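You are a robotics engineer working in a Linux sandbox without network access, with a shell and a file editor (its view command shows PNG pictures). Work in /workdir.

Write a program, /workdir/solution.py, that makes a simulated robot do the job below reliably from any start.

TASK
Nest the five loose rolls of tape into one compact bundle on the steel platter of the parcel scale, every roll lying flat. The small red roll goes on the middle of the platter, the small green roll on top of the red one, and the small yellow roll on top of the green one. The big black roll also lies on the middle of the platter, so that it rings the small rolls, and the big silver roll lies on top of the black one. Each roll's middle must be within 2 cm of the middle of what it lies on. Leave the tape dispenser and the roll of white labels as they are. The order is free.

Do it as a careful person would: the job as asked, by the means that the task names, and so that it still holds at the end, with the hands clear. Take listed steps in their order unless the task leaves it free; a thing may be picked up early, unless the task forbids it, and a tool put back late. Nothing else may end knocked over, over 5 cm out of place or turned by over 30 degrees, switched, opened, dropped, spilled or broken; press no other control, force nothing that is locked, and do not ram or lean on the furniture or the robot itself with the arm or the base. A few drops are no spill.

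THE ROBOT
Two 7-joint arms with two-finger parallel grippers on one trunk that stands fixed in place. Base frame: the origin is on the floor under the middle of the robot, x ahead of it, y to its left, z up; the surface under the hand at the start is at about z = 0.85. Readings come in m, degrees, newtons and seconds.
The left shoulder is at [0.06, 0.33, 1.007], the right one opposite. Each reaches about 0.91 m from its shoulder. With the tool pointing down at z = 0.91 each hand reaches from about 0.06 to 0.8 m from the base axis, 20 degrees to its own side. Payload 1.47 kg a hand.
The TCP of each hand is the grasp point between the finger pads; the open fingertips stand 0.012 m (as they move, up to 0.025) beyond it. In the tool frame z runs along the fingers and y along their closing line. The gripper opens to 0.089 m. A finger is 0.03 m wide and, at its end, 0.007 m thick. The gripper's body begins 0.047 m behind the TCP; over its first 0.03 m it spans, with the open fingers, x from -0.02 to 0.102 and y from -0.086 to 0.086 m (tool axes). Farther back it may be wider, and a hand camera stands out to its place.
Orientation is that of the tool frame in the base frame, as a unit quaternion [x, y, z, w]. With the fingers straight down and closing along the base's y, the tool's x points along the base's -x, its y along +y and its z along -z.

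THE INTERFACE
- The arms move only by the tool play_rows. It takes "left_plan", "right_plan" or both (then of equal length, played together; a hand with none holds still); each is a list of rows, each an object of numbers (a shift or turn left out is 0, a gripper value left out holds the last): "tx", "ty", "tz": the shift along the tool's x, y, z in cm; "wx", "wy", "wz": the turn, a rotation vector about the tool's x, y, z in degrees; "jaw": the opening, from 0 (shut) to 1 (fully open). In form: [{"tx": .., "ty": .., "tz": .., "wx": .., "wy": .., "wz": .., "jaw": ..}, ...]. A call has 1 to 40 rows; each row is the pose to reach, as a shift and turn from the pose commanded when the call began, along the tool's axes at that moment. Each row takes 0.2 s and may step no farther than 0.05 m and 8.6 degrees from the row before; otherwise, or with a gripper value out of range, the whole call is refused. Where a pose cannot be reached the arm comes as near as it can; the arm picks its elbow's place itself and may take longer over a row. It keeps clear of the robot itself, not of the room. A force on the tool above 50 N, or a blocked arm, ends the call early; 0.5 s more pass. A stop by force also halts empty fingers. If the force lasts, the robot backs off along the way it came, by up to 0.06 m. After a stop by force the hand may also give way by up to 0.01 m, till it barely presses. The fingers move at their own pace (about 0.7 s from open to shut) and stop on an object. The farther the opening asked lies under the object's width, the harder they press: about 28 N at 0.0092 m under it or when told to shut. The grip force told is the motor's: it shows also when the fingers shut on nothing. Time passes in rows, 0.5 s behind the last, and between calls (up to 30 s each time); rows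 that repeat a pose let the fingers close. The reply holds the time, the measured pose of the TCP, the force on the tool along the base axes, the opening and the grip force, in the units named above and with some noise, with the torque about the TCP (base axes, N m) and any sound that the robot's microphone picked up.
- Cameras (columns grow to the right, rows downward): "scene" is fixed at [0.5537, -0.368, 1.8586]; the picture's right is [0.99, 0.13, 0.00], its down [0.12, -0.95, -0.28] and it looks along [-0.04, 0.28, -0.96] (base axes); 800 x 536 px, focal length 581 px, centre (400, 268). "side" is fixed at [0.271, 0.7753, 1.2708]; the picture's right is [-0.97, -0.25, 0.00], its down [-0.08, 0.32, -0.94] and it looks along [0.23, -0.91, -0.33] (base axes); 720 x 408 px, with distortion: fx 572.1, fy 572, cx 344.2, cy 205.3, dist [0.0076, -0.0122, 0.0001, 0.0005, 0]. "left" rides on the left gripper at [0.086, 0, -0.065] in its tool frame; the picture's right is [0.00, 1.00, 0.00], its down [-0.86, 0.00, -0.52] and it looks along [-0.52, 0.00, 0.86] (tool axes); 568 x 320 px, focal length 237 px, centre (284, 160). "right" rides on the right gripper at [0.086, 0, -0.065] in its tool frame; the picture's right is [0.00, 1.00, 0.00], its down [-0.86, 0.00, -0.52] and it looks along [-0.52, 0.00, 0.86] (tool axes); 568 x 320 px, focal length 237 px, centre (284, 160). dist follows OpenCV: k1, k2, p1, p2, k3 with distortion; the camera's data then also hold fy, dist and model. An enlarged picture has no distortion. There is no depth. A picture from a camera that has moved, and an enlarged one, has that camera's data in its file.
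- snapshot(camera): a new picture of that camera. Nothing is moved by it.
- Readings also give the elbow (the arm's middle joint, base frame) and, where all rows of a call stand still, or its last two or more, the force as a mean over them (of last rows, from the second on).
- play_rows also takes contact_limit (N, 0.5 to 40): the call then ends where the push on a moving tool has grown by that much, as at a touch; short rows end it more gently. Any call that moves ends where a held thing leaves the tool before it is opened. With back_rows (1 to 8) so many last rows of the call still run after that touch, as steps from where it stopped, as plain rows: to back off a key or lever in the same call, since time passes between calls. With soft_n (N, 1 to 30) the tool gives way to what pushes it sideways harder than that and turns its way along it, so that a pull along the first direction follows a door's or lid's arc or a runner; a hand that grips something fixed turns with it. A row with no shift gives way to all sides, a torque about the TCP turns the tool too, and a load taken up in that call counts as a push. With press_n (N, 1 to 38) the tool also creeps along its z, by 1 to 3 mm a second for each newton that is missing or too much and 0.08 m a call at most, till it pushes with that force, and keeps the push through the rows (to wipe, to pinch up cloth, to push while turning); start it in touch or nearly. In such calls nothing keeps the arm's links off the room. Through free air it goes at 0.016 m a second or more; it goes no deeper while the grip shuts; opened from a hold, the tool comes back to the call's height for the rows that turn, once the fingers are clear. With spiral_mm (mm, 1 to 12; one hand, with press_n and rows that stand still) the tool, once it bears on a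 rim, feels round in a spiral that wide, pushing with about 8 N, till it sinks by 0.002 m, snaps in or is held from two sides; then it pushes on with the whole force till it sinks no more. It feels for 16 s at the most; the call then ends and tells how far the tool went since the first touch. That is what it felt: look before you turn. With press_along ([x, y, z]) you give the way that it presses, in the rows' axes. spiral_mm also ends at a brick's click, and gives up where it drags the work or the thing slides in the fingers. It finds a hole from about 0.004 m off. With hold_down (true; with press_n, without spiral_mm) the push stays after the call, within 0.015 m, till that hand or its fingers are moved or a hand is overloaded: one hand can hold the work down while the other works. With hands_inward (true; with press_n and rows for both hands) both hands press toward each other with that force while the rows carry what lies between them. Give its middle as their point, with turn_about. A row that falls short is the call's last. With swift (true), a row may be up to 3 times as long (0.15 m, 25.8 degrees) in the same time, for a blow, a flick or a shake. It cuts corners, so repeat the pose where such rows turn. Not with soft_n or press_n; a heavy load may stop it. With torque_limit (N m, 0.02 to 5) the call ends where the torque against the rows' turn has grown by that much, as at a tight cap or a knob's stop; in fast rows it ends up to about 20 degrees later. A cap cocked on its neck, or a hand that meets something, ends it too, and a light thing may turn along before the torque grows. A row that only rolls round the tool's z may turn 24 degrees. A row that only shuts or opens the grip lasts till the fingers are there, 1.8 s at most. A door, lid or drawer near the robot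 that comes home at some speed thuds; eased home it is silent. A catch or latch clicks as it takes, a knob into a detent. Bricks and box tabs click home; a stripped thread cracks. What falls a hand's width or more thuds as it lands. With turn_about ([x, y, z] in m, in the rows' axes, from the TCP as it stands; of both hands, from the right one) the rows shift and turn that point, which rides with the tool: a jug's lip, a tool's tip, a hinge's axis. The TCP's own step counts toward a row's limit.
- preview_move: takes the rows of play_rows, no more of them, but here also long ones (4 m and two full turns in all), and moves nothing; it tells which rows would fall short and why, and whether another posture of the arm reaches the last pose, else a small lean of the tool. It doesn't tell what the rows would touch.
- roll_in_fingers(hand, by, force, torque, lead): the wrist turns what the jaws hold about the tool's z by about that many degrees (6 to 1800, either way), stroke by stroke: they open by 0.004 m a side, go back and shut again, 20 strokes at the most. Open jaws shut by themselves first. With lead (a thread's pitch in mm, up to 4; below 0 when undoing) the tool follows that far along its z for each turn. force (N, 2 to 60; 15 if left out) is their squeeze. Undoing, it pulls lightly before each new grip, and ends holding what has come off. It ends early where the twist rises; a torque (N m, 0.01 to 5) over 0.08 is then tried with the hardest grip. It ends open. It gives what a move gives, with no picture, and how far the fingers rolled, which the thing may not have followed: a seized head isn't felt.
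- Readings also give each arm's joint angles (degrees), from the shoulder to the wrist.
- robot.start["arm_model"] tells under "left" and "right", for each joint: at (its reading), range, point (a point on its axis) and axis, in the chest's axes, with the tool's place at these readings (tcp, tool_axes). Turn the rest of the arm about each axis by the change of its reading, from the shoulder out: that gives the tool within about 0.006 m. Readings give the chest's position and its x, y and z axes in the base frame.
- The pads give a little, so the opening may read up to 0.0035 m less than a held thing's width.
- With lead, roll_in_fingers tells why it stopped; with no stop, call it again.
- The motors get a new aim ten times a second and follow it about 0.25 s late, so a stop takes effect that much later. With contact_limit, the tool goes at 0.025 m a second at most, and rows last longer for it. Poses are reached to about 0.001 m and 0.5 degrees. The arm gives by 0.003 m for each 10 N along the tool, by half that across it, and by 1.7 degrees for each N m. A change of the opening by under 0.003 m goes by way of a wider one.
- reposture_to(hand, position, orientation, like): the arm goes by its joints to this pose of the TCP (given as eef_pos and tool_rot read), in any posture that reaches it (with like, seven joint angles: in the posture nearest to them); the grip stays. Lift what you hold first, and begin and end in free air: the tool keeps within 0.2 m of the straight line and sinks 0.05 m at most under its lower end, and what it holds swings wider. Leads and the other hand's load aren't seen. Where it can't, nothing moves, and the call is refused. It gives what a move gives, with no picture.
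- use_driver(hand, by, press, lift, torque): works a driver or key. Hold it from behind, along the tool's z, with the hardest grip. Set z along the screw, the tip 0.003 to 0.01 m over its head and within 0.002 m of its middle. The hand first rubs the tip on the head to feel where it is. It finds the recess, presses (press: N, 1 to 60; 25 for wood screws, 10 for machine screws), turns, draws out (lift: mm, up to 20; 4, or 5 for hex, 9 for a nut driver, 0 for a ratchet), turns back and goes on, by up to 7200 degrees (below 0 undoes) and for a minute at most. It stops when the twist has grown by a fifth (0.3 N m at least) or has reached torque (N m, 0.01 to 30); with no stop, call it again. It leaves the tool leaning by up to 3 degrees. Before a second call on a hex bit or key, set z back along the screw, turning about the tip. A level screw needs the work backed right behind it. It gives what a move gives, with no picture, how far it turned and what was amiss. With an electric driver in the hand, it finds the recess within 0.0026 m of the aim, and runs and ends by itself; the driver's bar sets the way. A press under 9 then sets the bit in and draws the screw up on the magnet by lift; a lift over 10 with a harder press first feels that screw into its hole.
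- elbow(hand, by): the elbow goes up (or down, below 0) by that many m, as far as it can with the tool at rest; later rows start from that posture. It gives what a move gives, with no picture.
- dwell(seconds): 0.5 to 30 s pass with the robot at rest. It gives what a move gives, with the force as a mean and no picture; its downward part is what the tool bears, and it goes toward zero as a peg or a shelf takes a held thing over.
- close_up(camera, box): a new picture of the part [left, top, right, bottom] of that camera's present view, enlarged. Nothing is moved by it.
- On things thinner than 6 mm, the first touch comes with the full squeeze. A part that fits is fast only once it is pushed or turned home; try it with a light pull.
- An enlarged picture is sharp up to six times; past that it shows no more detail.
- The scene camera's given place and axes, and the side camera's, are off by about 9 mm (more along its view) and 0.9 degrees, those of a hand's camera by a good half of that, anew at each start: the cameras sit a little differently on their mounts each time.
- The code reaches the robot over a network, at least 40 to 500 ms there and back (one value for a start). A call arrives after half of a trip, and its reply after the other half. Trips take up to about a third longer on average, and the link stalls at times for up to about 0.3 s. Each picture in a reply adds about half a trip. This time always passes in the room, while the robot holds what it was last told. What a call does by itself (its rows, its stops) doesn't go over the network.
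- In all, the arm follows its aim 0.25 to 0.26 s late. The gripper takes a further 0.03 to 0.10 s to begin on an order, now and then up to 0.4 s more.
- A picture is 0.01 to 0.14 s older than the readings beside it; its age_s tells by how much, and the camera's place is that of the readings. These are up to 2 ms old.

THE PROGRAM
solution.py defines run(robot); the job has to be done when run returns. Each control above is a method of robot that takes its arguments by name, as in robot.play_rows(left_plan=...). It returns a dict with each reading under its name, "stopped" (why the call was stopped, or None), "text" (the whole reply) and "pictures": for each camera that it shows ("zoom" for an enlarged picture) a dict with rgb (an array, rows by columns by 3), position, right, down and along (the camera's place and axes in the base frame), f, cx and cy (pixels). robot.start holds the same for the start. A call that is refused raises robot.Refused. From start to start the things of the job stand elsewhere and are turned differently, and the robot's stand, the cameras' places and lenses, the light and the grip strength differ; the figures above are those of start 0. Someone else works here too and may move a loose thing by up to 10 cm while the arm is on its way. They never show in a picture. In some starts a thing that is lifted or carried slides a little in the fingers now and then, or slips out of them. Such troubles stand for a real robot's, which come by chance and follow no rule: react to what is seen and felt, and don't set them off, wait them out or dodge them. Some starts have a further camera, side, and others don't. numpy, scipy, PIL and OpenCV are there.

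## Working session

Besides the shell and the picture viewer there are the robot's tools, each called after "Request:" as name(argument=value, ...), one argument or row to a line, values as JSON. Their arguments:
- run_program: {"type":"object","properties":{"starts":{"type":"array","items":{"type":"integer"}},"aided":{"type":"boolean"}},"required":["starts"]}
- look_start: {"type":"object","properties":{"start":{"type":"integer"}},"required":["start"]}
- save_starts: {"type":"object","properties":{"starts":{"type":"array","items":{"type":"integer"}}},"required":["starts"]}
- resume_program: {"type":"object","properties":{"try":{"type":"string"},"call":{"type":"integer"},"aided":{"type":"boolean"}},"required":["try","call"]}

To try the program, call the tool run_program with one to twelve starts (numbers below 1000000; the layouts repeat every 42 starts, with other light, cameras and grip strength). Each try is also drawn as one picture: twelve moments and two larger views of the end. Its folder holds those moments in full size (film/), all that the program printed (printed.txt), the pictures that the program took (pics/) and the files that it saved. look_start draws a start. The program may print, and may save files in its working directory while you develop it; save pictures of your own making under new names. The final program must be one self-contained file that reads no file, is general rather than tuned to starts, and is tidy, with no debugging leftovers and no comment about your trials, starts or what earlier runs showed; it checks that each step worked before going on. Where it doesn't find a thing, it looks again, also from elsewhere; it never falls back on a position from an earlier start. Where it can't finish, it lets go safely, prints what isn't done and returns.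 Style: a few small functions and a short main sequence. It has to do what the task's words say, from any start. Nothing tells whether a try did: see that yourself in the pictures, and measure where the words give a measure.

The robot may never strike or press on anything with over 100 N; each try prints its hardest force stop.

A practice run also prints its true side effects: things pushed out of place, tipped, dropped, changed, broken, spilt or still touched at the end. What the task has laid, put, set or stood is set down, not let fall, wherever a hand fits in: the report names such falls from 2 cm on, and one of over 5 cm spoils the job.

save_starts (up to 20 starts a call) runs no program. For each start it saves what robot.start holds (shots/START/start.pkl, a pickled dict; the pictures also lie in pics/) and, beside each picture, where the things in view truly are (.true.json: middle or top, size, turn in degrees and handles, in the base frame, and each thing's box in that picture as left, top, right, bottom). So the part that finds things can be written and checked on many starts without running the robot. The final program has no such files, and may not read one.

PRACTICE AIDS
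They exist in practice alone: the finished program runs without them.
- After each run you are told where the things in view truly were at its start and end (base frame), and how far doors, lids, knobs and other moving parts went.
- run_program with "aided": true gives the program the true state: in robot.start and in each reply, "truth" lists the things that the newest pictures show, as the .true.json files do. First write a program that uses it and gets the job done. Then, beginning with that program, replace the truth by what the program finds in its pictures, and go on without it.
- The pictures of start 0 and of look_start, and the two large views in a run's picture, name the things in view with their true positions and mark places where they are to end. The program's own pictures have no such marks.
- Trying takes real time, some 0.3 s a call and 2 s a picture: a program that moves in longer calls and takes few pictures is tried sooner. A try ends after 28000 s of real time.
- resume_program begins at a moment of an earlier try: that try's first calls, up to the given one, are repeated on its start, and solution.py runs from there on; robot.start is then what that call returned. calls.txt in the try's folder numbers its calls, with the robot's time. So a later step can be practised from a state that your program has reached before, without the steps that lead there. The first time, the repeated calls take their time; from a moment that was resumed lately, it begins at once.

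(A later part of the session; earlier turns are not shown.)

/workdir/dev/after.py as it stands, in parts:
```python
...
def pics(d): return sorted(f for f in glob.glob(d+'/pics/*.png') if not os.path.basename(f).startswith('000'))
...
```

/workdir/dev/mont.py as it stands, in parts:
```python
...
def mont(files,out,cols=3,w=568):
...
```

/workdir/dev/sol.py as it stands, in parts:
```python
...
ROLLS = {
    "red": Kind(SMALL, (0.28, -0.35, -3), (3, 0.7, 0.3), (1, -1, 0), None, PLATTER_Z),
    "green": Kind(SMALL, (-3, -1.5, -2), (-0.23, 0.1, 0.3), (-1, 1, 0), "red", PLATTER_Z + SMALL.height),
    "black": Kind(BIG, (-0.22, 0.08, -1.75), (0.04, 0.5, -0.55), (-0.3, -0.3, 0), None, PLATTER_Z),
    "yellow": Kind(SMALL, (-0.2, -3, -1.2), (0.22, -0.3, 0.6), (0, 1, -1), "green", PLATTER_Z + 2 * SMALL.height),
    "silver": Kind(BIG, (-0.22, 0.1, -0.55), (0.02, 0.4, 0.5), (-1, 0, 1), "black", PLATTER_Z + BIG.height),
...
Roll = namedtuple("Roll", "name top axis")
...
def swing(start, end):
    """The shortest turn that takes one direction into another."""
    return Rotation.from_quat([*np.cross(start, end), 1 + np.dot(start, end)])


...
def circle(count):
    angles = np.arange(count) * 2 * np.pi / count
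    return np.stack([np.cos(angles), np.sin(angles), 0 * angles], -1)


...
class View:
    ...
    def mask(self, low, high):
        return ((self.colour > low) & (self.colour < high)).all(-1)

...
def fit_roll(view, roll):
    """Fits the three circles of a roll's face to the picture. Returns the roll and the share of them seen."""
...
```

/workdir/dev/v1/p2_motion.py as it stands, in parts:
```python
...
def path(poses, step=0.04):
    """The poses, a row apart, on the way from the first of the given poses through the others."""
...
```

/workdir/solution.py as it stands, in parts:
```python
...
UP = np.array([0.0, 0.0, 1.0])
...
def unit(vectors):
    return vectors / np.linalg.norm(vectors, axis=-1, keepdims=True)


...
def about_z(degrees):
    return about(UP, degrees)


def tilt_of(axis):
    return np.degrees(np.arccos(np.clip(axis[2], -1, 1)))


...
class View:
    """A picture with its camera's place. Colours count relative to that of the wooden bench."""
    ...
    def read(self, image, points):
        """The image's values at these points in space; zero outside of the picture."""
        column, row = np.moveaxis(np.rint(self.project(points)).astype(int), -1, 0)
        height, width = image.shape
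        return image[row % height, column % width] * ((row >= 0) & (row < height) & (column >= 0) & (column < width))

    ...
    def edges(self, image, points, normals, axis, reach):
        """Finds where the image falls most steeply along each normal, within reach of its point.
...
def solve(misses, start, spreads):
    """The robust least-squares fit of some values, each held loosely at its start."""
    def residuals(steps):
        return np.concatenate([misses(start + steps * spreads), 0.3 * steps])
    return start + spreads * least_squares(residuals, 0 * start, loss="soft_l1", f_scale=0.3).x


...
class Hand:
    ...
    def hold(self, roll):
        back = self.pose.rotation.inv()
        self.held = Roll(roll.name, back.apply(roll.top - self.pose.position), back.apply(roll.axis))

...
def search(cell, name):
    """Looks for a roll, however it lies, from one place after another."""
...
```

```bash
cd /workdir; cat dev/after.py; cat dev/mont.py; cat dev/mock.py; ls runs; ls runs/006_start0/pics | head -5; ls runs/006_start0/pics | wc -l
```

```text
import sys,glob,re,cv2,numpy as np,json,os
def pics(d): return sorted(f for f in glob.glob(d+'/pics/*.png') if not os.path.basename(f).startswith('000'))
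if __name__=='__main__':
  ims=[]
  for d in sorted(glob.glob(sys.argv[1]),key=lambda d:int(d.split('start')[1])):
    P=pics(d); want=None
    for l in open(d+'/log.txt'):
        m=re.search(r'([\d.]+) +! .*the (\w+) roll left the fingers',l)
        if m: want=m.groups()
        m=re.search(r'snap scene pic (\d+)',l)
        if m and want and int(m.group(1))<=len(P):
            f=P[int(m.group(1))-1]; i=cv2.imread(f)[60:500,200:640]; i=cv2.resize(i,(300,300),interpolation=cv2.INTER_AREA)
            cv2.putText(i,'%s %s@%d p%s'%(d.split('start')[1],want[1],float(want[0]),m.group(1)),(3,14),0,0.5,(255,0,255),2); ims.append(i); want=None
  while len(ims)%6: ims.append(0*ims[0])
  cv2.imwrite('pics/m.png',np.vstack([np.hstack(ims[k:k+6]) for k in range(0,len(ims),6)]))
import sys,cv2,glob,os,numpy as np
def mont(files,out,cols=3,w=568):
    ims=[]
    for f in files:
        i=cv2.imread(f) if isinstance(f,str) else f
        h=int(w*320/568)
        s=min(w/i.shape[1],h/i.shape[0]); i=cv2.resize(i,None,fx=s,fy=s,interpolation=cv2.INTER_AREA)
        c=np.zeros((h,w,3),np.uint8); c[:min(h,i.shape[0]),:min(w,i.shape[1])]=i[:h,:w]
        if isinstance(f,str): cv2.putText(c,os.path.basename(f)[:-4],(3,14),0,0.5,(255,0,255),1)
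        ims.append(c)
    while len(ims)%cols: ims.append(np.zeros_like(ims[0]))
    cv2.imwrite(out,np.vstack([np.hstack(ims[k:k+cols]) for k in range(0,len(ims),cols)]))
if __name__=='__main__':
    mont(sys.argv[2:],sys.argv[1])
"""kinematic mock: vision replaced by truth; checks planning and step limits"""
import sys, pickle, time, importlib, numpy as np
sys.path.insert(0,'/workdir')
from scipy.spatial.transform import Rotation as Rot
import solution as S
NAMED=pickle.load(open('/workdir/dev/named.pkl','rb'))
class Refused(Exception): pass
class Mock:
    offline=True; Refused=Refused
    def __init__(s,n):
        s.start=pickle.load(open(f'/workdir/shots/{n}/start.pkl','rb')); s.t=0
        s.pose={h:(np.array(s.start[h+'_eef_pos']),Rot.from_quat(s.start[h+'_tool_rot'])) for h in('left','right')}
        s.w={'left':.089,'right':.089}; s.held={}
        s.platter=np.array(NAMED[n]['platter'])
        s.rolls={k:S.Roll(k,np.r_[NAMED[n][k][:2],.85+S.ROLLS[k].size.height],S.UP) for k in S.ORDER}
        s.minlow=[]
    def reply(s,stopped=None):
        r={'t':s.t,'stopped':stopped,'text':''}
        for h,(p,R) in s.pose.items():
            r.update({h+'_eef_pos':p.tolist(),h+'_tool_rot':R.as_quat().tolist(),h+'_width':round(s.w[h],4),h+'_ft_force':[0,0,0],h+'_joint angles':[0],h+'_elbow':[0,0,0]})
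        return r
    def reposture_to(s,hand,position,orientation,like):
        s.pose[hand]=(np.array(position),Rot.from_quat(orientation)); s.t+=3; return s.reply()
    def snapshot(s,camera):
        pic=dict(s.start['pictures'][camera]); s.t+=.2
        if camera in s.pose:
            p,R=s.pose[camera]; pic['position']=p+R.apply([.086,0,-.065])
        return {'pictures':{camera:pic}}
    def support(s,r):
        z=.908 if abs(r.top[:2]-s.platter[:2]).max()<.15 else .85
        for o in s.rolls.values():
            if o.name!=r.name and S.ROLLS[o.name].size is S.ROLLS[r.name].size and S.apart(o.top,r.top)<.03: z=max(z,o.top[2])
        return z
    def play_rows(s,left_plan=None,right_plan=None,contact_limit=None):
        h='left' if left_plan else 'right'; rows=left_plan or right_plan
        if not 1<=len(rows)<=40: raise Refused('rows')
        p0,R0=s.pose[h]; s.t+=.8
        for row in rows:
            p=p0+R0.apply([row.get(k,0)/100 for k in('tx','ty','tz')]); R=R0*Rot.from_rotvec([row.get(k,0) for k in('wx','wy','wz')],degrees=True)
            q,Q=s.pose[h]
            if np.linalg.norm(p-q)>.05 or np.degrees((Q.inv()*R).magnitude())>8.6 or not np.isfinite(p).all(): raise Refused('step')
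            s.t+=max(.2,np.linalg.norm(p-q)/.025 if contact_limit else 0)
            if 'jaw' in row:
                assert 0<=row['jaw']<=1
                s.w[h]=row['jaw']*.089
                if row['jaw']==0:
                    r=min(s.rolls.values(),key=lambda r:np.linalg.norm(r.top-p)); s.w[h]=.061 if S.ROLLS[r.name].size is S.SMALL else .021
                    s.held[h]=(r.name,R.inv().apply(r.top-p),R.inv().apply(r.axis))
                elif h in s.held:
                    r=s.rolls[s.held.pop(h)[0]]; z=s.support(r); s.minlow.append('%s %.0f'%(r.name[0],(S.underside(r)-z)*1000))
                    s.rolls[r.name]=r._replace(top=np.r_[r.top[:2],z+S.ROLLS[r.name].size.height],axis=S.UP)
            s.pose[h]=(p,R)
            if h in s.held:
                n,t,a=s.held[h]; r=S.Roll(n,p+R.apply(t),R.apply(a)); d=s.support(r)-S.underside(r)
                s.rolls[n]=r
                if d>1e-4:
                    s.pose[h]=(p+d*S.UP,R); s.rolls[n]=r._replace(top=r.top+d*S.UP)
                    if not contact_limit: print('CRASH',n,d)
                    return s.reply('x: touch')
        return s.reply()
def go(n):
    m=Mock(n)
    def find_roll(view,name,tops,axes=None):
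        r=m.rolls[name]
        return r if len(tops) and np.linalg.norm(tops-r.top,axis=1).min()<.012 else None
    S.find_roll=find_roll; S.fit_roll=lambda v,r:(r,0)
    S.fit_platter=lambda views,place:(np.r_[m.platter[:2],0],np.zeros(6),1)
    S.at_height=lambda view,roll,z: roll._replace(top=np.r_[roll.top[:2],z])
    S._TXT.clear(); t0=time.time(); S.run(m)
    print(n,'time',round(time.time()-t0,1),m.minlow)
    import re
    print('   ',' | '.join(' '.join(re.search(r'\((\w+), (\w)\w+, (\w)\w+, .*lean (\d+) yaw (-?\d+)',l).groups()) for l in S._TXT if '< next_move' in l))
import os; os.chdir('/tmp')
for n in sys.argv[1:]: go(int(n))
002_start0
003_start0
004_start0
005_start0
005_start1
006_start0
006_start1
006_start12
006_start14
006_start15
006_start16
006_start18
006_start19
006_start3
006_start4
006_start5
006_start9
000_left.json
000_left.png
000_right.json
000_right.png
000_scene.json
312
```

```bash
cd /workdir; grep -n "pic 8[0-9]\|pic 9[0-9]" runs/006_start0/log.txt | head -30; awk '/pic 84/,/pic 97/' runs/006_start0/log.txt | cut -c1-220 | head -90
```

```text
626: 417.1     #283 snap right pic 80
632: 422.1   #285 snap scene pic 81
639: 428.3   #287 snap right pic 82
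645: 429.7   #289 snap right pic 83
654: 437.1   #295 snap right pic 84
664: 445.4   #298 snap scene pic 85
668: 449.6     #300 snap right pic 86
680: 455.9   #302 snap right pic 87
686: 457.6   #304 snap right pic 88
695: 465.5   #310 snap right pic 89
700: 467.3   #312 snap right pic 90
709: 470.7     #315 snap right pic 91
718: 476.2     #321 snap right pic 92
724: 481.2   #323 snap scene pic 93
732: 502.3   #326 snap left pic 94
735: 503.6   #328 snap left pic 95
743: 512.2   #331 snap scene pic 96
747: 517.1     #333 snap right pic 97
759: 525.8   #335 snap right pic 98
765: 527.5   #337 snap right pic 99
 437.1   #295 snap right pic 84
 437.1   < find_near  = silver([0.5518, -0.1724, 1.0024] tilt 30.0 err [2.1, 0.4, -0.3] ttilt 30) cpu 0.1
 437.1 < pick_up  = True cpu 0.1
 437.1 > set_aside  right
 439.9   #296 play_rows right 8  P([0.5096, -0.0408, 0.9414] lean 1 yaw -20) w 0.0 F [-1.4, -0.3, 0.0] J [-86, -35, 105, 103, 35, 71, 29] ez 1.24 STOP  the held thing left the tool; the commanded  
 439.9 ! set_aside Trouble the silver roll left the fingers
 439.9 > withdraw 
 445.4   #297 play_rows right 20  P([0.2416, -0.502, 1.1012] lean 0 yaw 0) w 0.0 F [-0.5, -0.4, 0.6] J [-44, -44, 1, 131, 0, 92, -44] ez 1.25  
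 445.4 < withdraw  = None cpu 0.1
 445.4 > take_stock 
 445.4   #298 snap scene pic 85
 445.4   < spot_on_bench silver = None cpu 0.2
 445.4   > inspect_platter  (silver)
 449.6     #299 play_rows right 15  P([0.5697, -0.2675, 1.0946] lean 22 yaw 0) w 0.0891 F [0.2, 0.1, -0.3] J [-42, -15, 44, 114, 11, 55, -1] ez 1.3  
 449.6     #300 snap right pic 86
 449.6     < find_any_way silver = None cpu 4.3
 449.6     < find_near  = yellow([0.6112, -0.2708, 0.9651] tilt 9.6 err [-0.4, -0.0, 0.7] ttilt 0) cpu 0.1
 449.6     < find_near  = black([0.6109, -0.2708, 0.9558] tilt 0.1 err [0.9, 0.2, -0.2] ttilt 0) cpu 0.1
 449.6     < find_near  = None cpu 0.1
 449.6     < find_near  = None cpu 0.1
 449.6   < inspect_platter  = None cpu 4.7
 449.6   < map_bench  = None cpu 0.1
 449.6 < take_stock  = None cpu 5.0
 449.6 < next_move  = (yellow, False, right, P([0.607, -0.2705, 0.9833] lean 23 yaw 0)) cpu 0.1
 449.6 > approach  right yellow P([0.607, -0.2705, 0.9833] lean 23 yaw 0)
 455.9   #301 play_rows right 3  P([0.6124, -0.2692, 1.0582] lean 23 yaw 0) w 0.0835 F [-0.1, 1.1, 0.8] J [-43, -3, 50, 112, -2, 48, 8] ez 1.3  
 455.9   #302 snap right pic 87
 455.9   < find_near  = yellow([0.6104, -0.271, 0.9643] tilt 2.1 err [0.3, 0.3, -0.2] ttilt 0) cpu 0.1
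 455.9 < approach  = None cpu 0.1
 455.9 < next_move  = (yellow, True, right, P([0.6121, -0.271, 0.9801] lean 12 yaw -0)) cpu 0.0
 455.9 > approach  right yellow P([0.6121, -0.271, 0.9801] lean 12 yaw -0)
 457.6   #303 play_rows right 3  P([0.6128, -0.2709, 1.0541] lean 12 yaw 0) w 0.0835 F [-0.6, 0.3, 1.0] J [-40, 8, 50, 99, -9, 64, 12] ez 1.29  
 457.6   #304 snap right pic 88
 457.6   < find_near  = yellow([0.6106, -0.2706, 0.9641] tilt 2.0 err [0.3, 0.6, -0.4] ttilt 0) cpu 0.1
 457.6 < approach  = P([0.6124, -0.2706, 0.9801] lean 12 yaw -0) cpu 0.1
 457.6 > pick_up  right yellow P([0.6124, -0.2706, 0.9801] lean 12 yaw -0)
 460.5   #305 play_rows right 2 cl P([0.6132, -0.269, 1.0068] lean 12 yaw -0) w 0.0835 F [-0.6, -0.1, 0.4] J [-42, 10, 52, 106, -12, 57, 15] ez 1.29  
 462.0   #306 play_rows right 1 cl P([0.6108, -0.2727, 0.9849] lean 12 yaw 0) w 0.0835 F [0.4, -0.5, 0.5] J [-42, 11, 52, 109, -13, 53, 15] ez 1.29  
 462.9   #307 play_rows right 1 cl P([0.6133, -0.2707, 0.9807] lean 12 yaw 0) w 0.0835 F [0.4, 0.0, -0.1] J [-41, 12, 51, 109, -14, 53, 16] ez 1.29  
 464.6   #308 play_rows right 1  P([0.6133, -0.2707, 0.9808] lean 12 yaw 0) w 0.0607 F [0.5, 0.5, 0.7] J [-41, 12, 51, 109, -14, 53, 16] ez 1.29  
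 465.5   #309 play_rows right 1  P([0.6114, -0.2709, 1.0049] lean 12 yaw 0) w 0.0607 F [0.4, 0.4, 0.0] J [-42, 10, 52, 106, -12, 56, 14] ez 1.29  
 465.5   #310 snap right pic 89
 465.5   < find_near  = yellow([0.6095, -0.2696, 0.9895] tilt 0.1 err [1.5, 1.4, -0.0] ttilt 0) cpu 0.1
 465.5 < pick_up  = True cpu 0.1
 465.5 > add_to_bundle  right
 467.3   #311 play_rows right 3  P([0.5697, -0.2742, 1.0164] lean 12 yaw -0) w 0.0607 F [-0.6, 0.6, -0.2] J [-45, -3, 51, 115, 1, 56, 6] ez 1.3  
 467.3   #312 snap right pic 90
 467.3   < find_near  = yellow([0.5674, -0.2732, 1.0003] tilt 0.3 err [1.4, 0.8, -0.2] ttilt 0) cpu 0.1
 467.3   > check_bundle  
 467.3     < find_near  = green([0.6119, -0.2711, 0.946] tilt 1.3 err [0.7, 0.8, 0.5] ttilt 0) cpu 0.1
 467.3     < find_near  = black([0.6113, -0.2706, 0.9559] tilt 0.5 err [1.1, 0.3, -0.1] ttilt 0) cpu 0.1
 467.3   < check_bundle  = None cpu 0.2
 469.7   #313 play_rows right 2  P([0.6123, -0.2714, 1.0155] lean 13 yaw 0) w 0.0607 F [-0.2, 0.3, -0.2] J [-42, 9, 52, 106, -11, 57, 14] ez 1.29  
 469.7   > lower right [0.611, -0.2709, 0.946] 0.9560
 470.7     #314 play_rows right 1  P([0.6139, -0.2719, 1.0035] lean 13 yaw 0) w 0.0607 F [-0.2, -0.8, -0.1] J [-45, 11, 55, 107, -13, 55, 15] ez 1.29  
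 470.7     #315 snap right pic 91
 470.7     < find_near  = yellow([0.6118, -0.2713, 0.9876] tilt 0.5 err [0.9, 0.7, 0.1] ttilt 1) cpu 0.1
 471.9     #316 play_rows right 1 cl P([0.6119, -0.2721, 0.9964] lean 12 yaw 0) w 0.0607 F [0.4, 0.1, -0.1] J [-44, 11, 54, 107, -14, 55, 16] ez 1.29  
 473.2     #317 play_rows right 1 cl P([0.6137, -0.2716, 0.9808] lean 12 yaw 0) w 0.0607 F [0.4, -0.1, -0.7] J [-43, 12, 54, 109, -15, 53, 17] ez 1.29  
 473.2   < lower  = True cpu 0.1
 473.2   > let_go  right
 474.2     #318 play_rows right 1  P([0.6138, -0.2718, 0.9809] lean 12 yaw 0) w 0.0747 F [0.0, 0.0, 0.7] J [-43, 12, 54, 109, -15, 53, 17] ez 1.29  
 475.2     #319 play_rows right 1  P([0.6137, -0.2708, 1.0104] lean 12 yaw 0) w 0.0747 F [-0.7, 0.9, -0.4] J [-44, 11, 54, 105, -13, 57, 15] ez 1.29  
 476.2     #320 play_rows right 1  P([0.6144, -0.2702, 1.05] lean 12 yaw 0) w 0.0747 F [0.1, 0.6, -1.0] J [-43, 9, 54, 100, -11, 63, 14] ez 1.29  
 476.2     #321 snap right pic 92
 476.2     < find_near  = yellow([0.6112, -0.2716, 0.9645] tilt 1.5 err [1.0, 0.5, -0.0] ttilt 0) cpu 0.1
 476.2   < let_go  = None cpu 0.1
 476.2 < add_to_bundle  = None cpu 0.7
 476.2 > search  silver
 481.2   #322 play_rows right 16  P([0.2429, -0.5023, 1.0996] lean 0 yaw 0) w 0.0747 F [-0.1, -0.6, 0.7] J [-53, -44, 6, 131, 4, 92, -49] ez 1.25  
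 481.2   #323 snap scene pic 93
 481.2   < spot_on_bench silver = None cpu 0.2
 481.2   < find_any_way silver = silver([0.4983, -0.0572, 0.8856] tilt 88.5 err [-0.6, 9.7, -23.0] ttilt 90) cpu 13.5
 481.2 < search  = silver([0.4983, -0.0572, 0.8856] tilt 88.5 err [-0.6, 9.7, -23.0] ttilt 90) cpu 13.8
 481.2 < next_move  = (silver, False, left, P([0.5344, -0.0614, 0.9109] lean 41 yaw -79)) cpu 14.0
 481.2 > approach  left silver P([0.5344, -0.0614, 0.9109] lean 41 yaw -79)
 500.2   #324 play_rows left 20  P([0.4983, -0.0094, 1.0047] lean 36 yaw -69) w 0.0499 F [0.1, -0.2, 0.4] J [12, 32, 56, 84, -56, 98, 1] ez 1.24  
 502.3   #325 play_rows left 5  P([0.5362, -0.086, 0.96] lean 41 yaw -79) w 0.0523 F [-0.1, 0.4, 3.9] J [35, 53, 44, 56, -68, 106, -12] ez 1.16  
 502.3   #326 snap left pic 94
 502.3   < find_near  = None cpu 0.1
 503.6   #327 play_rows left 2  P([0.5358, -0.0871, 1.0288] lean 41 yaw -79) w 0.0504 F [0.6, 0.1, 0.7] J [41, 53, 42, 42, -69, 113, -20] ez 1.15  
 503.6   #328 snap left pic 95
 503.6   < find_any_way silver = None cpu 1.9
 503.6 ! approach Trouble the silver roll is not where it was
 503.6 > withdraw 
 510.6   #329 play_rows left 20  P([0.2893, 0.3991, 1.0898] lean 8 yaw -14) w 0.0501 F [0.3, -0.5, -0.1] J [-19, -52, 4, 139, -1, 88, -30] ez 1.23  
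 512.2   #330 play_rows left 4  P([0.2415, 0.4983, 1.1007] lean 0 yaw -0) w 0.0501 F [0.6, -0.9, -1.6] J [-26, -45, -10, 131, -7, 94, -34] ez 1.25  
 512.2 < withdraw  = None cpu 0.2
 512.2 > take_stock 
 512.2   #331 snap scene pic 96
```

```bash
cd /workdir; python3 - <<'E'
import sys; sys.path.insert(0,'dev')
from after import pics
from mont import mont
P=pics('runs/006_start0')
mont([P[k-1] for k in (85,86,93,94,95,96)],'pics/m.png',cols=2,w=700)
E
```

```text
(no output)
```

View /workdir/pics/m.png

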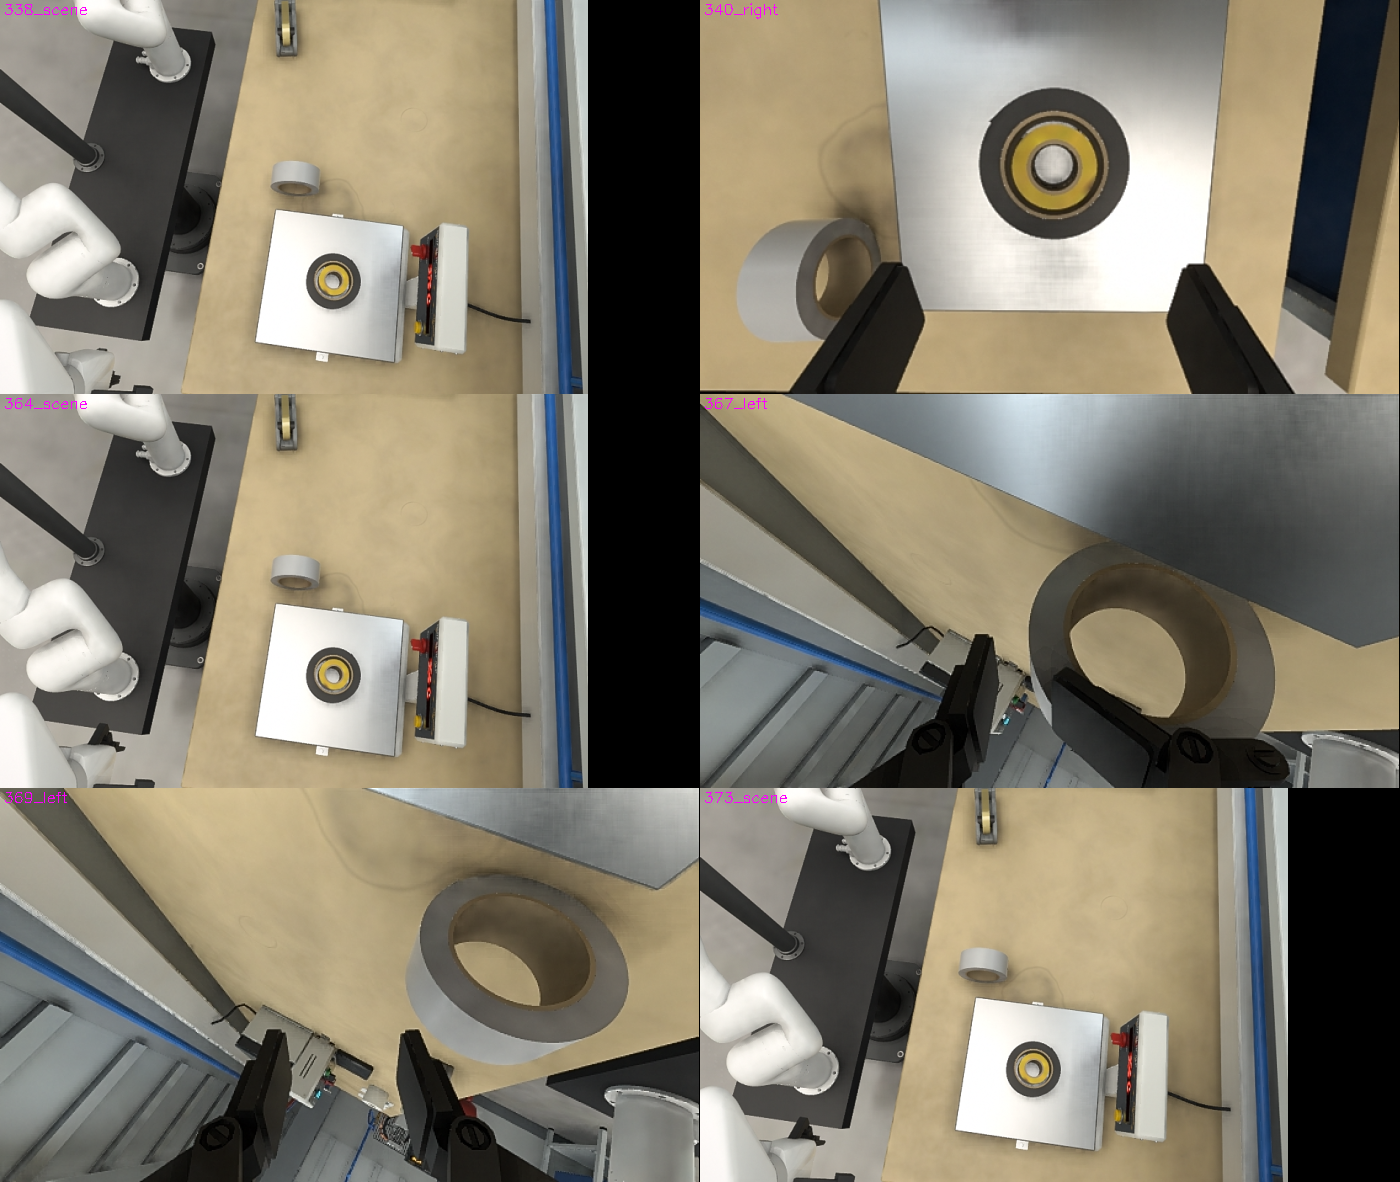

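```bash
cd /workdir; cat runs/006_start0/pics/367_left.json; echo; cat > dev/data.py <<'E'
"""dataset of (picture, found roll, truth error, true tilt) from logs of tries"""
import sys,glob,re,json,cv2,numpy as np,os
sys.path.insert(0,'/workdir'); sys.path.insert(0,'/workdir/dev')
from after import pics
import solution as S
def load(f):
    j=json.load(open(f[:-4]+'.json')); j['rgb']=cv2.imread(f)[...,::-1]
    for k in('position','right','down','along'): j[k]=np.array(j[k])
    return j
class Run:
    def __init__(s,d):
        s.d=d; s.P=pics(d); s.L=open(d+'/log.txt').read().split('\n')
        s.bench={c:S.View(load(d+'/pics/000_%s.json'%c[:99]).copy() if 0 else load(d+'/pics/000_%s.png'%c)).bench for c in('left','right')}
        s.mount=np.zeros(6); s.shift=np.zeros(3); rough=None
        for l in s.L:
            if '< spot_platter' in l and rough is None: rough=eval(re.search(r'\[.*?\]',l).group(0))
            if '< fit_platter' in l:
                a=re.findall(r'\[.*?\]',l); s.place=np.array(eval(a[0])); s.mount=np.array(eval(a[1])); s.shift=np.r_[(s.place-rough)[:2],0]; break
    def view(s,k):
        f=s.P[k-1]; p=load(f); cam=f[:-4].split('_')[-1]
        if cam in('left','right'): return S.View(p,s.bench[cam],s.mount if cam=='right' else np.zeros(6))
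        if cam=='scene': p['position']=p['position']+s.shift
        return S.View(p)
    def finds(s):
        k=None; ctx=''
        for l in s.L:
            m=re.search(r'snap (\w+) pic (\d+)',l)
            if m: k=int(m.group(2)); cam=m.group(1)
            m=re.search(r'> (\w+)',l)
            if m: ctx=m.group(1)
            m=re.search(r'< (find_near|find_any_way|spot_on_bench).*= (\w+)\((\[.*?\]) tilt ([\d.]+) err (\[.*?\]) ttilt (\d+)',l)
            if m and k<=len(s.P): yield dict(k=k,cam=cam,ctx=ctx,how=m.group(1),name=m.group(2),top=np.array(eval(m.group(3))),tilt=float(m.group(4)),err=np.array(eval(m.group(5))),ttilt=int(m.group(6)))
E
python3 - <<'E'
import sys; sys.path.insert(0,'dev')
from data import *
r=Run('runs/006_start0')
np.set_printoptions(precision=2,suppress=True)
for k,pts in((94,[(1040,650-394),(1255,660-394),(1150,552-394),(1232,650-394),(1180,600-394),(1000,520-394)]),(95,[(1135,950-788),(1310,990-788),(1250,1025-788),(1200,1045-788),(1240,930-788)]),(86,[(805,290),(850,228),(765,290),(850,280)])):
    v=r.view(k)
    for x,y in pts:
        x=int((x-700)*568/700); y=int(y*568/700); print(k,x,y,v.colour[y,x])
E
```

```text
{"position": [0.5375, -0.1933, 0.969], "right": [-0.8802, -0.0443, -0.4726], "down": [-0.4423, 0.4376, 0.7829], "along": [0.1721, 0.898, -0.4048], "f": 237.4, "cx": 284.0, "cy": 160.0, "age_s": 0.062}
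94 275 207 [-0.08  0.14 -0.9 ]
94 450 215 [-0.05  0.14 -0.56]
94 365 128 [-0.14  0.23 -1.07]
94 431 207 [ 0.06 -0.09 -0.75]
94 389 167 [ 0.03 -0.03 -1.07]
94 243 102 [-0.01  0.01 -0.05]
95 352 131 [-0.09  0.19 -0.61]
95 494 163 [-0.05  0.17 -0.44]
95 446 192 [-0.05  0.18 -0.51]
95 405 208 [-0.11  0.24 -0.  ]
95 438 115 [ 0.02 -0.03 -0.81]
86 85 235 [-0.06  0.2  -0.76]
86 121 185 [-0.08  0.17 -0.82]
86 52 235 [-0.12  0.23 -0.1 ]
86 121 227 [ 0.05 -0.04 -1.1 ]
```

```bash
cd /workdir; cat > dev/t_id.py <<'E'
from data import *
import collections,pickle
from multiprocessing import Pool
def one(d):
    r=Run(d); out=[]; seen=set()
    for f in r.finds():
        if f['ttilt']>3 or np.linalg.norm(f['err'])>25: continue
        key=(f['name'],f['ctx'],f['cam'],tuple(np.round(f['top'],2)))
        if key in seen: continue
        seen.add(key)
        v=r.view(f['k']); size=S.ROLLS[f['name']].size
        roll,share=S.fit_roll(v,S.Roll(f['name'],f['top'],S.UP))
        rays=S.swing(S.UP,roll.axis).apply(S.circle(36))
        rd=lambda rad: np.array([v.read(v.colour[...,c],roll.top+rad*rays) for c in range(3)]).T
        tape=rd((size.radius+size.core)/2); core=rd((size.core+size.hole)/2)
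        m=v.mask(S.ROLLS[f['name']].low,S.ROLLS[f['name']].high)
        f.update(d=d,share=share,tape=np.median(tape,0),core=np.median(core,0),diff=np.median(tape-core,0),mask=v.read(m,roll.top+(size.radius+size.core)/2*rays).mean())
        out.append(f)
    return out
if __name__=='__main__':
    A=sum(Pool(8).map(one,sorted(glob.glob('runs/006*'))),[])
    pickle.dump(A,open('/tmp/id.pkl','wb'))
    np.set_printoptions(precision=2,suppress=True)
    for n in S.ORDER:
        for hand in(True,False):
            B=[f for f in A if f['name']==n and (f['cam']!='scene')==hand]
            D=np.array([f['diff'] for f in B])
            print(n,'hand' if hand else 'scene',len(B),'diff',np.percentile(D,[0,5,50,95,100],axis=0).T.round(2).tolist(),'mask',np.percentile([f['mask'] for f in B],[0,2,10,50]),'share',np.percentile([f['share'] for f in B],[0,2,10,50]))
E
nproc; cd /workdir; PYTHONPATH=dev python3 dev/t_id.py
```

```text
2Traceback (most recent call last):
  File "/workdir/dev/t_id.py", line 1, in <module>
    from data import *
  File "/workdir/dev/data.py", line 2, in <module>
    import sys,glob,re,json,cv2,numpy as np,os
ModuleNotFoundError: No module named 'cv2'
```

```bash
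cd /workdir; sed -i 's/Pool(8)/Pool(2)/' dev/t_id.py; time python3 dev/t_id.py
```

```text
red hand 80 diff [[0.03, 0.54, 0.75, 0.88, 1.06], [-0.67, 0.15, 0.19, 0.22, 0.25], [-1.13, -0.98, -0.8, -0.49, 0.18]] mask [0.   0.   0.86 1.  ] share [0.46 0.55 0.71 0.83]
red scene 12 diff [[0.28, 0.38, 0.55, 0.75, 0.8], [0.07, 0.07, 0.1, 0.14, 0.17], [-0.94, -0.87, -0.62, -0.38, -0.25]] mask [0.92 0.93 1.   1.  ] share [0.82 0.83 0.87 0.94]
green hand 106 diff [[-0.76, -0.69, -0.57, -0.47, -0.39], [-0.34, -0.28, -0.2, -0.12, -0.09], [-0.33, -0.3, -0.25, -0.15, -0.12]] mask [0.83 0.83 0.94 1.  ] share [0.48 0.62 0.66 0.76]
green scene 15 diff [[-0.51, -0.5, -0.42, -0.34, -0.33], [-0.3, -0.28, -0.19, -0.13, -0.11], [-0.33, -0.3, -0.24, -0.18, -0.18]] mask [1. 1. 1. 1.] share [0.93 0.94 0.96 1.  ]
black hand 136 diff [[-0.15, -0.13, -0.11, -0.09, 0.0], [0.17, 0.18, 0.21, 0.23, 0.25], [-1.09, -0.98, -0.76, -0.54, -0.41]] mask [0.39 0.58 0.64 0.85] share [0.44 0.46 0.54 0.68]
black scene 14 diff [[-0.1, -0.1, -0.08, -0.06, -0.06], [0.12, 0.12, 0.14, 0.2, 0.21], [-0.92, -0.87, -0.69, -0.55, -0.49]] mask [0.75 0.81 1.   1.  ] share [0.77 0.77 0.77 0.9 ]
yellow hand 152 diff [[-0.1, 0.03, 0.05, 0.06, 0.08], [-1.23, -0.94, -0.72, -0.44, -0.23], [0.07, 0.12, 0.17, 0.25, 0.27]] mask [0.47 0.64 0.75 1.  ] share [0.62 0.69 0.74 0.87]
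yellow scene 16 diff [[0.02, 0.02, 0.03, 0.04, 0.04], [-0.65, -0.62, -0.48, -0.31, -0.27], [0.11, 0.12, 0.13, 0.17, 0.17]] mask [0.97 0.98 1.   1.  ] share [0.83 0.84 0.87 0.94]
silver hand 192 diff [[-0.13, -0.13, -0.11, -0.1, -0.08], [0.16, 0.19, 0.21, 0.23, 0.23], [0.09, 0.13, 0.17, 0.23, 0.27]] mask [0.   0.36 0.53 0.75] share [0.52 0.59 0.63 0.72]
silver scene 18 diff [[-0.09, -0.09, -0.08, -0.07, -0.07], [0.13, 0.13, 0.14, 0.15, 0.15], [0.12, 0.13, 0.16, 0.17, 0.18]] mask [1. 1. 1. 1.] share [0.91 0.91 0.92 0.95]
real	1m6.815s
user	1m38.715s
sys	0m1.743s
```

```bash
cd /workdir; cat > dev/t_tilt.py <<'E'
from data import *
import pickle
from multiprocessing import Pool
from solution import *
def fit2(view, roll, hold):
    kind = ROLLS[roll.name]
    tape = view.rgb @ np.array(kind.contrast, np.float32)
    circles = ((tape, kind.size.radius, 1), (tape, kind.size.core, -1), (view.rgb[..., 1], kind.size.hole, -1))
    base = swing(UP, roll.axis)
    def frame(values):
        turn = base * Rotation.from_rotvec([*values[3:], 0])
        return values[:3], turn.apply(circle(72)), turn.apply(UP)
    def misses(values):
        top, rays, _ = frame(values)
        return np.concatenate([miss(top + radius * rays) for miss, (_, radius, _) in zip(found, circles)])
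    values = np.array([*roll.top, 0, 0])
    for reach in (0.005, 0.0035, 0.002, 0.0015):
        top, rays, axis = frame(values)
        found = [view.edges(image, top + radius * rays, side * rays, axis, reach) for image, radius, side in circles]
        values = solve(lambda v: np.r_[misses(v), np.tile(v[3:]*hold[0],hold[1])], values, np.array([0.01, 0.01, 0.01, 0.05, 0.05]))
    top, _, axis = frame(values)
    return Roll(roll.name, top, axis), (abs(misses(values)) < 0.7).sum() / (3 * 72)
H=[(0,1),(20,1),(50,1),(100,1),(3,30),(5,30)]
def one(d):
    r=Run(d); out=[]; seen=set(); rng=np.random.default_rng(0)
    for f in r.finds():
        if f['ttilt']>0 or np.linalg.norm(f['err'])>12 or f['cam']=='scene': continue
        key=(f['name'],f['ctx'],f['cam'],tuple(np.round(f['top'],2)))
        if key in seen: continue
        seen.add(key)
        v=r.view(f['k']); f['obl']=tilt_of(unit(v.position-f['top']))
        if f['obl']>25 and rng.random()<.75: continue
        f['fit']=[]; top=f['top']+rng.uniform(-1,1,3)*.002; a=about_z(rng.uniform(0,360)).apply([np.sin(.17),0,np.cos(.17)])
        for h in H:
            f['fit'].append([tilt_of(fit2(v,Roll(f['name'],top,ax),h)[0].axis) for ax in (UP,a)])
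        out.append(f)
    return out
if __name__=='__main__':
    A=sum(Pool(2).map(one,sorted(glob.glob('runs/006*'))),[])
    np.set_printoptions(precision=1,suppress=True)
    for lo,hi in((0,8),(8,16),(16,25),(25,35),(35,90)):
        B=[f for f in A if lo<=f['obl']<hi]; F=np.array([f['fit'] for f in B]); print(lo,hi,len(B))
        for i,h in enumerate(H): print('   ',h,np.percentile(F[:,i,0],[50,90,100]),np.percentile(F[:,i,1],[50,90,100]))
E
time python3 dev/t_tilt.py
```

```text
0 8 42
    (0, 1) [ 5.1 14.1 18.5] [ 6.4 14.  17.6]
    (20, 1) [ 0.9 11.4 15.8] [ 5.7 11.4 14.9]
    (50, 1) [ 0.2  4.1 13.8] [ 6.9 10.1 14.3]
    (100, 1) [0.  0.1 9.2] [ 8.6  9.7 13.4]
    (3, 30) [ 0.9  3.9 13. ] [ 5.7 10.2 13.9]
    (5, 30) [0.4 1.5 3.6] [ 7.6  9.6 12.7]
8 16 44
    (0, 1) [0.9 2.  5.6] [0.9 2.  5.5]
    (20, 1) [0.8 1.4 4. ] [0.9 1.7 8.2]
    (50, 1) [0.5 0.9 1.1] [1.  1.8 9.8]
    (100, 1) [0.1 0.6 1. ] [1.2 3.  9.8]
    (3, 30) [0.8 1.4 2.8] [1.1 2.2 9.7]
    (5, 30) [0.7 1.1 1.1] [1.4 4.3 9.9]
16 25 112
    (0, 1) [0.6 1.4 4.7] [0.6 1.4 4.6]
    (20, 1) [0.5 1.2 3.9] [0.6 1.4 3.9]
    (50, 1) [0.3 0.8 3. ] [0.7 1.6 6.4]
    (100, 1) [0.1 0.4 2.5] [1.  2.5 9.2]
    (3, 30) [0.5 1.2 3.3] [0.8 1.8 5.4]
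    (5, 30) [0.5 0.9 2.6] [1.2 2.6 8.1]
25 35 46
    (0, 1) [0.5 0.9 1.7] [0.5 0.9 1.7]
    (20, 1) [0.5 0.8 1.6] [0.5 0.8 1.8]
    (50, 1) [0.4 0.7 1.3] [0.5 1.  2.1]
    (100, 1) [0.3 0.5 0.9] [0.5 1.4 2.5]
    (3, 30) [0.5 0.8 1.5] [0.4 1.  2. ]
    (5, 30) [0.4 0.8 1.3] [0.5 1.6 2.9]
35 90 70
    (0, 1) [0.4 0.6 1. ] [0.4 0.6 1. ]
    (20, 1) [0.4 0.6 1. ] [0.4 0.6 1.1]
    (50, 1) [0.3 0.6 1. ] [0.4 0.6 1.1]
    (100, 1) [0.3 0.5 0.9] [0.4 0.7 1.1]
    (3, 30) [0.4 0.6 1. ] [0.4 0.6 1.1]
    (5, 30) [0.4 0.6 1. ] [0.4 0.7 1.2]
real	3m43.581s
user	6m44.844s
sys	0m0.906s
```

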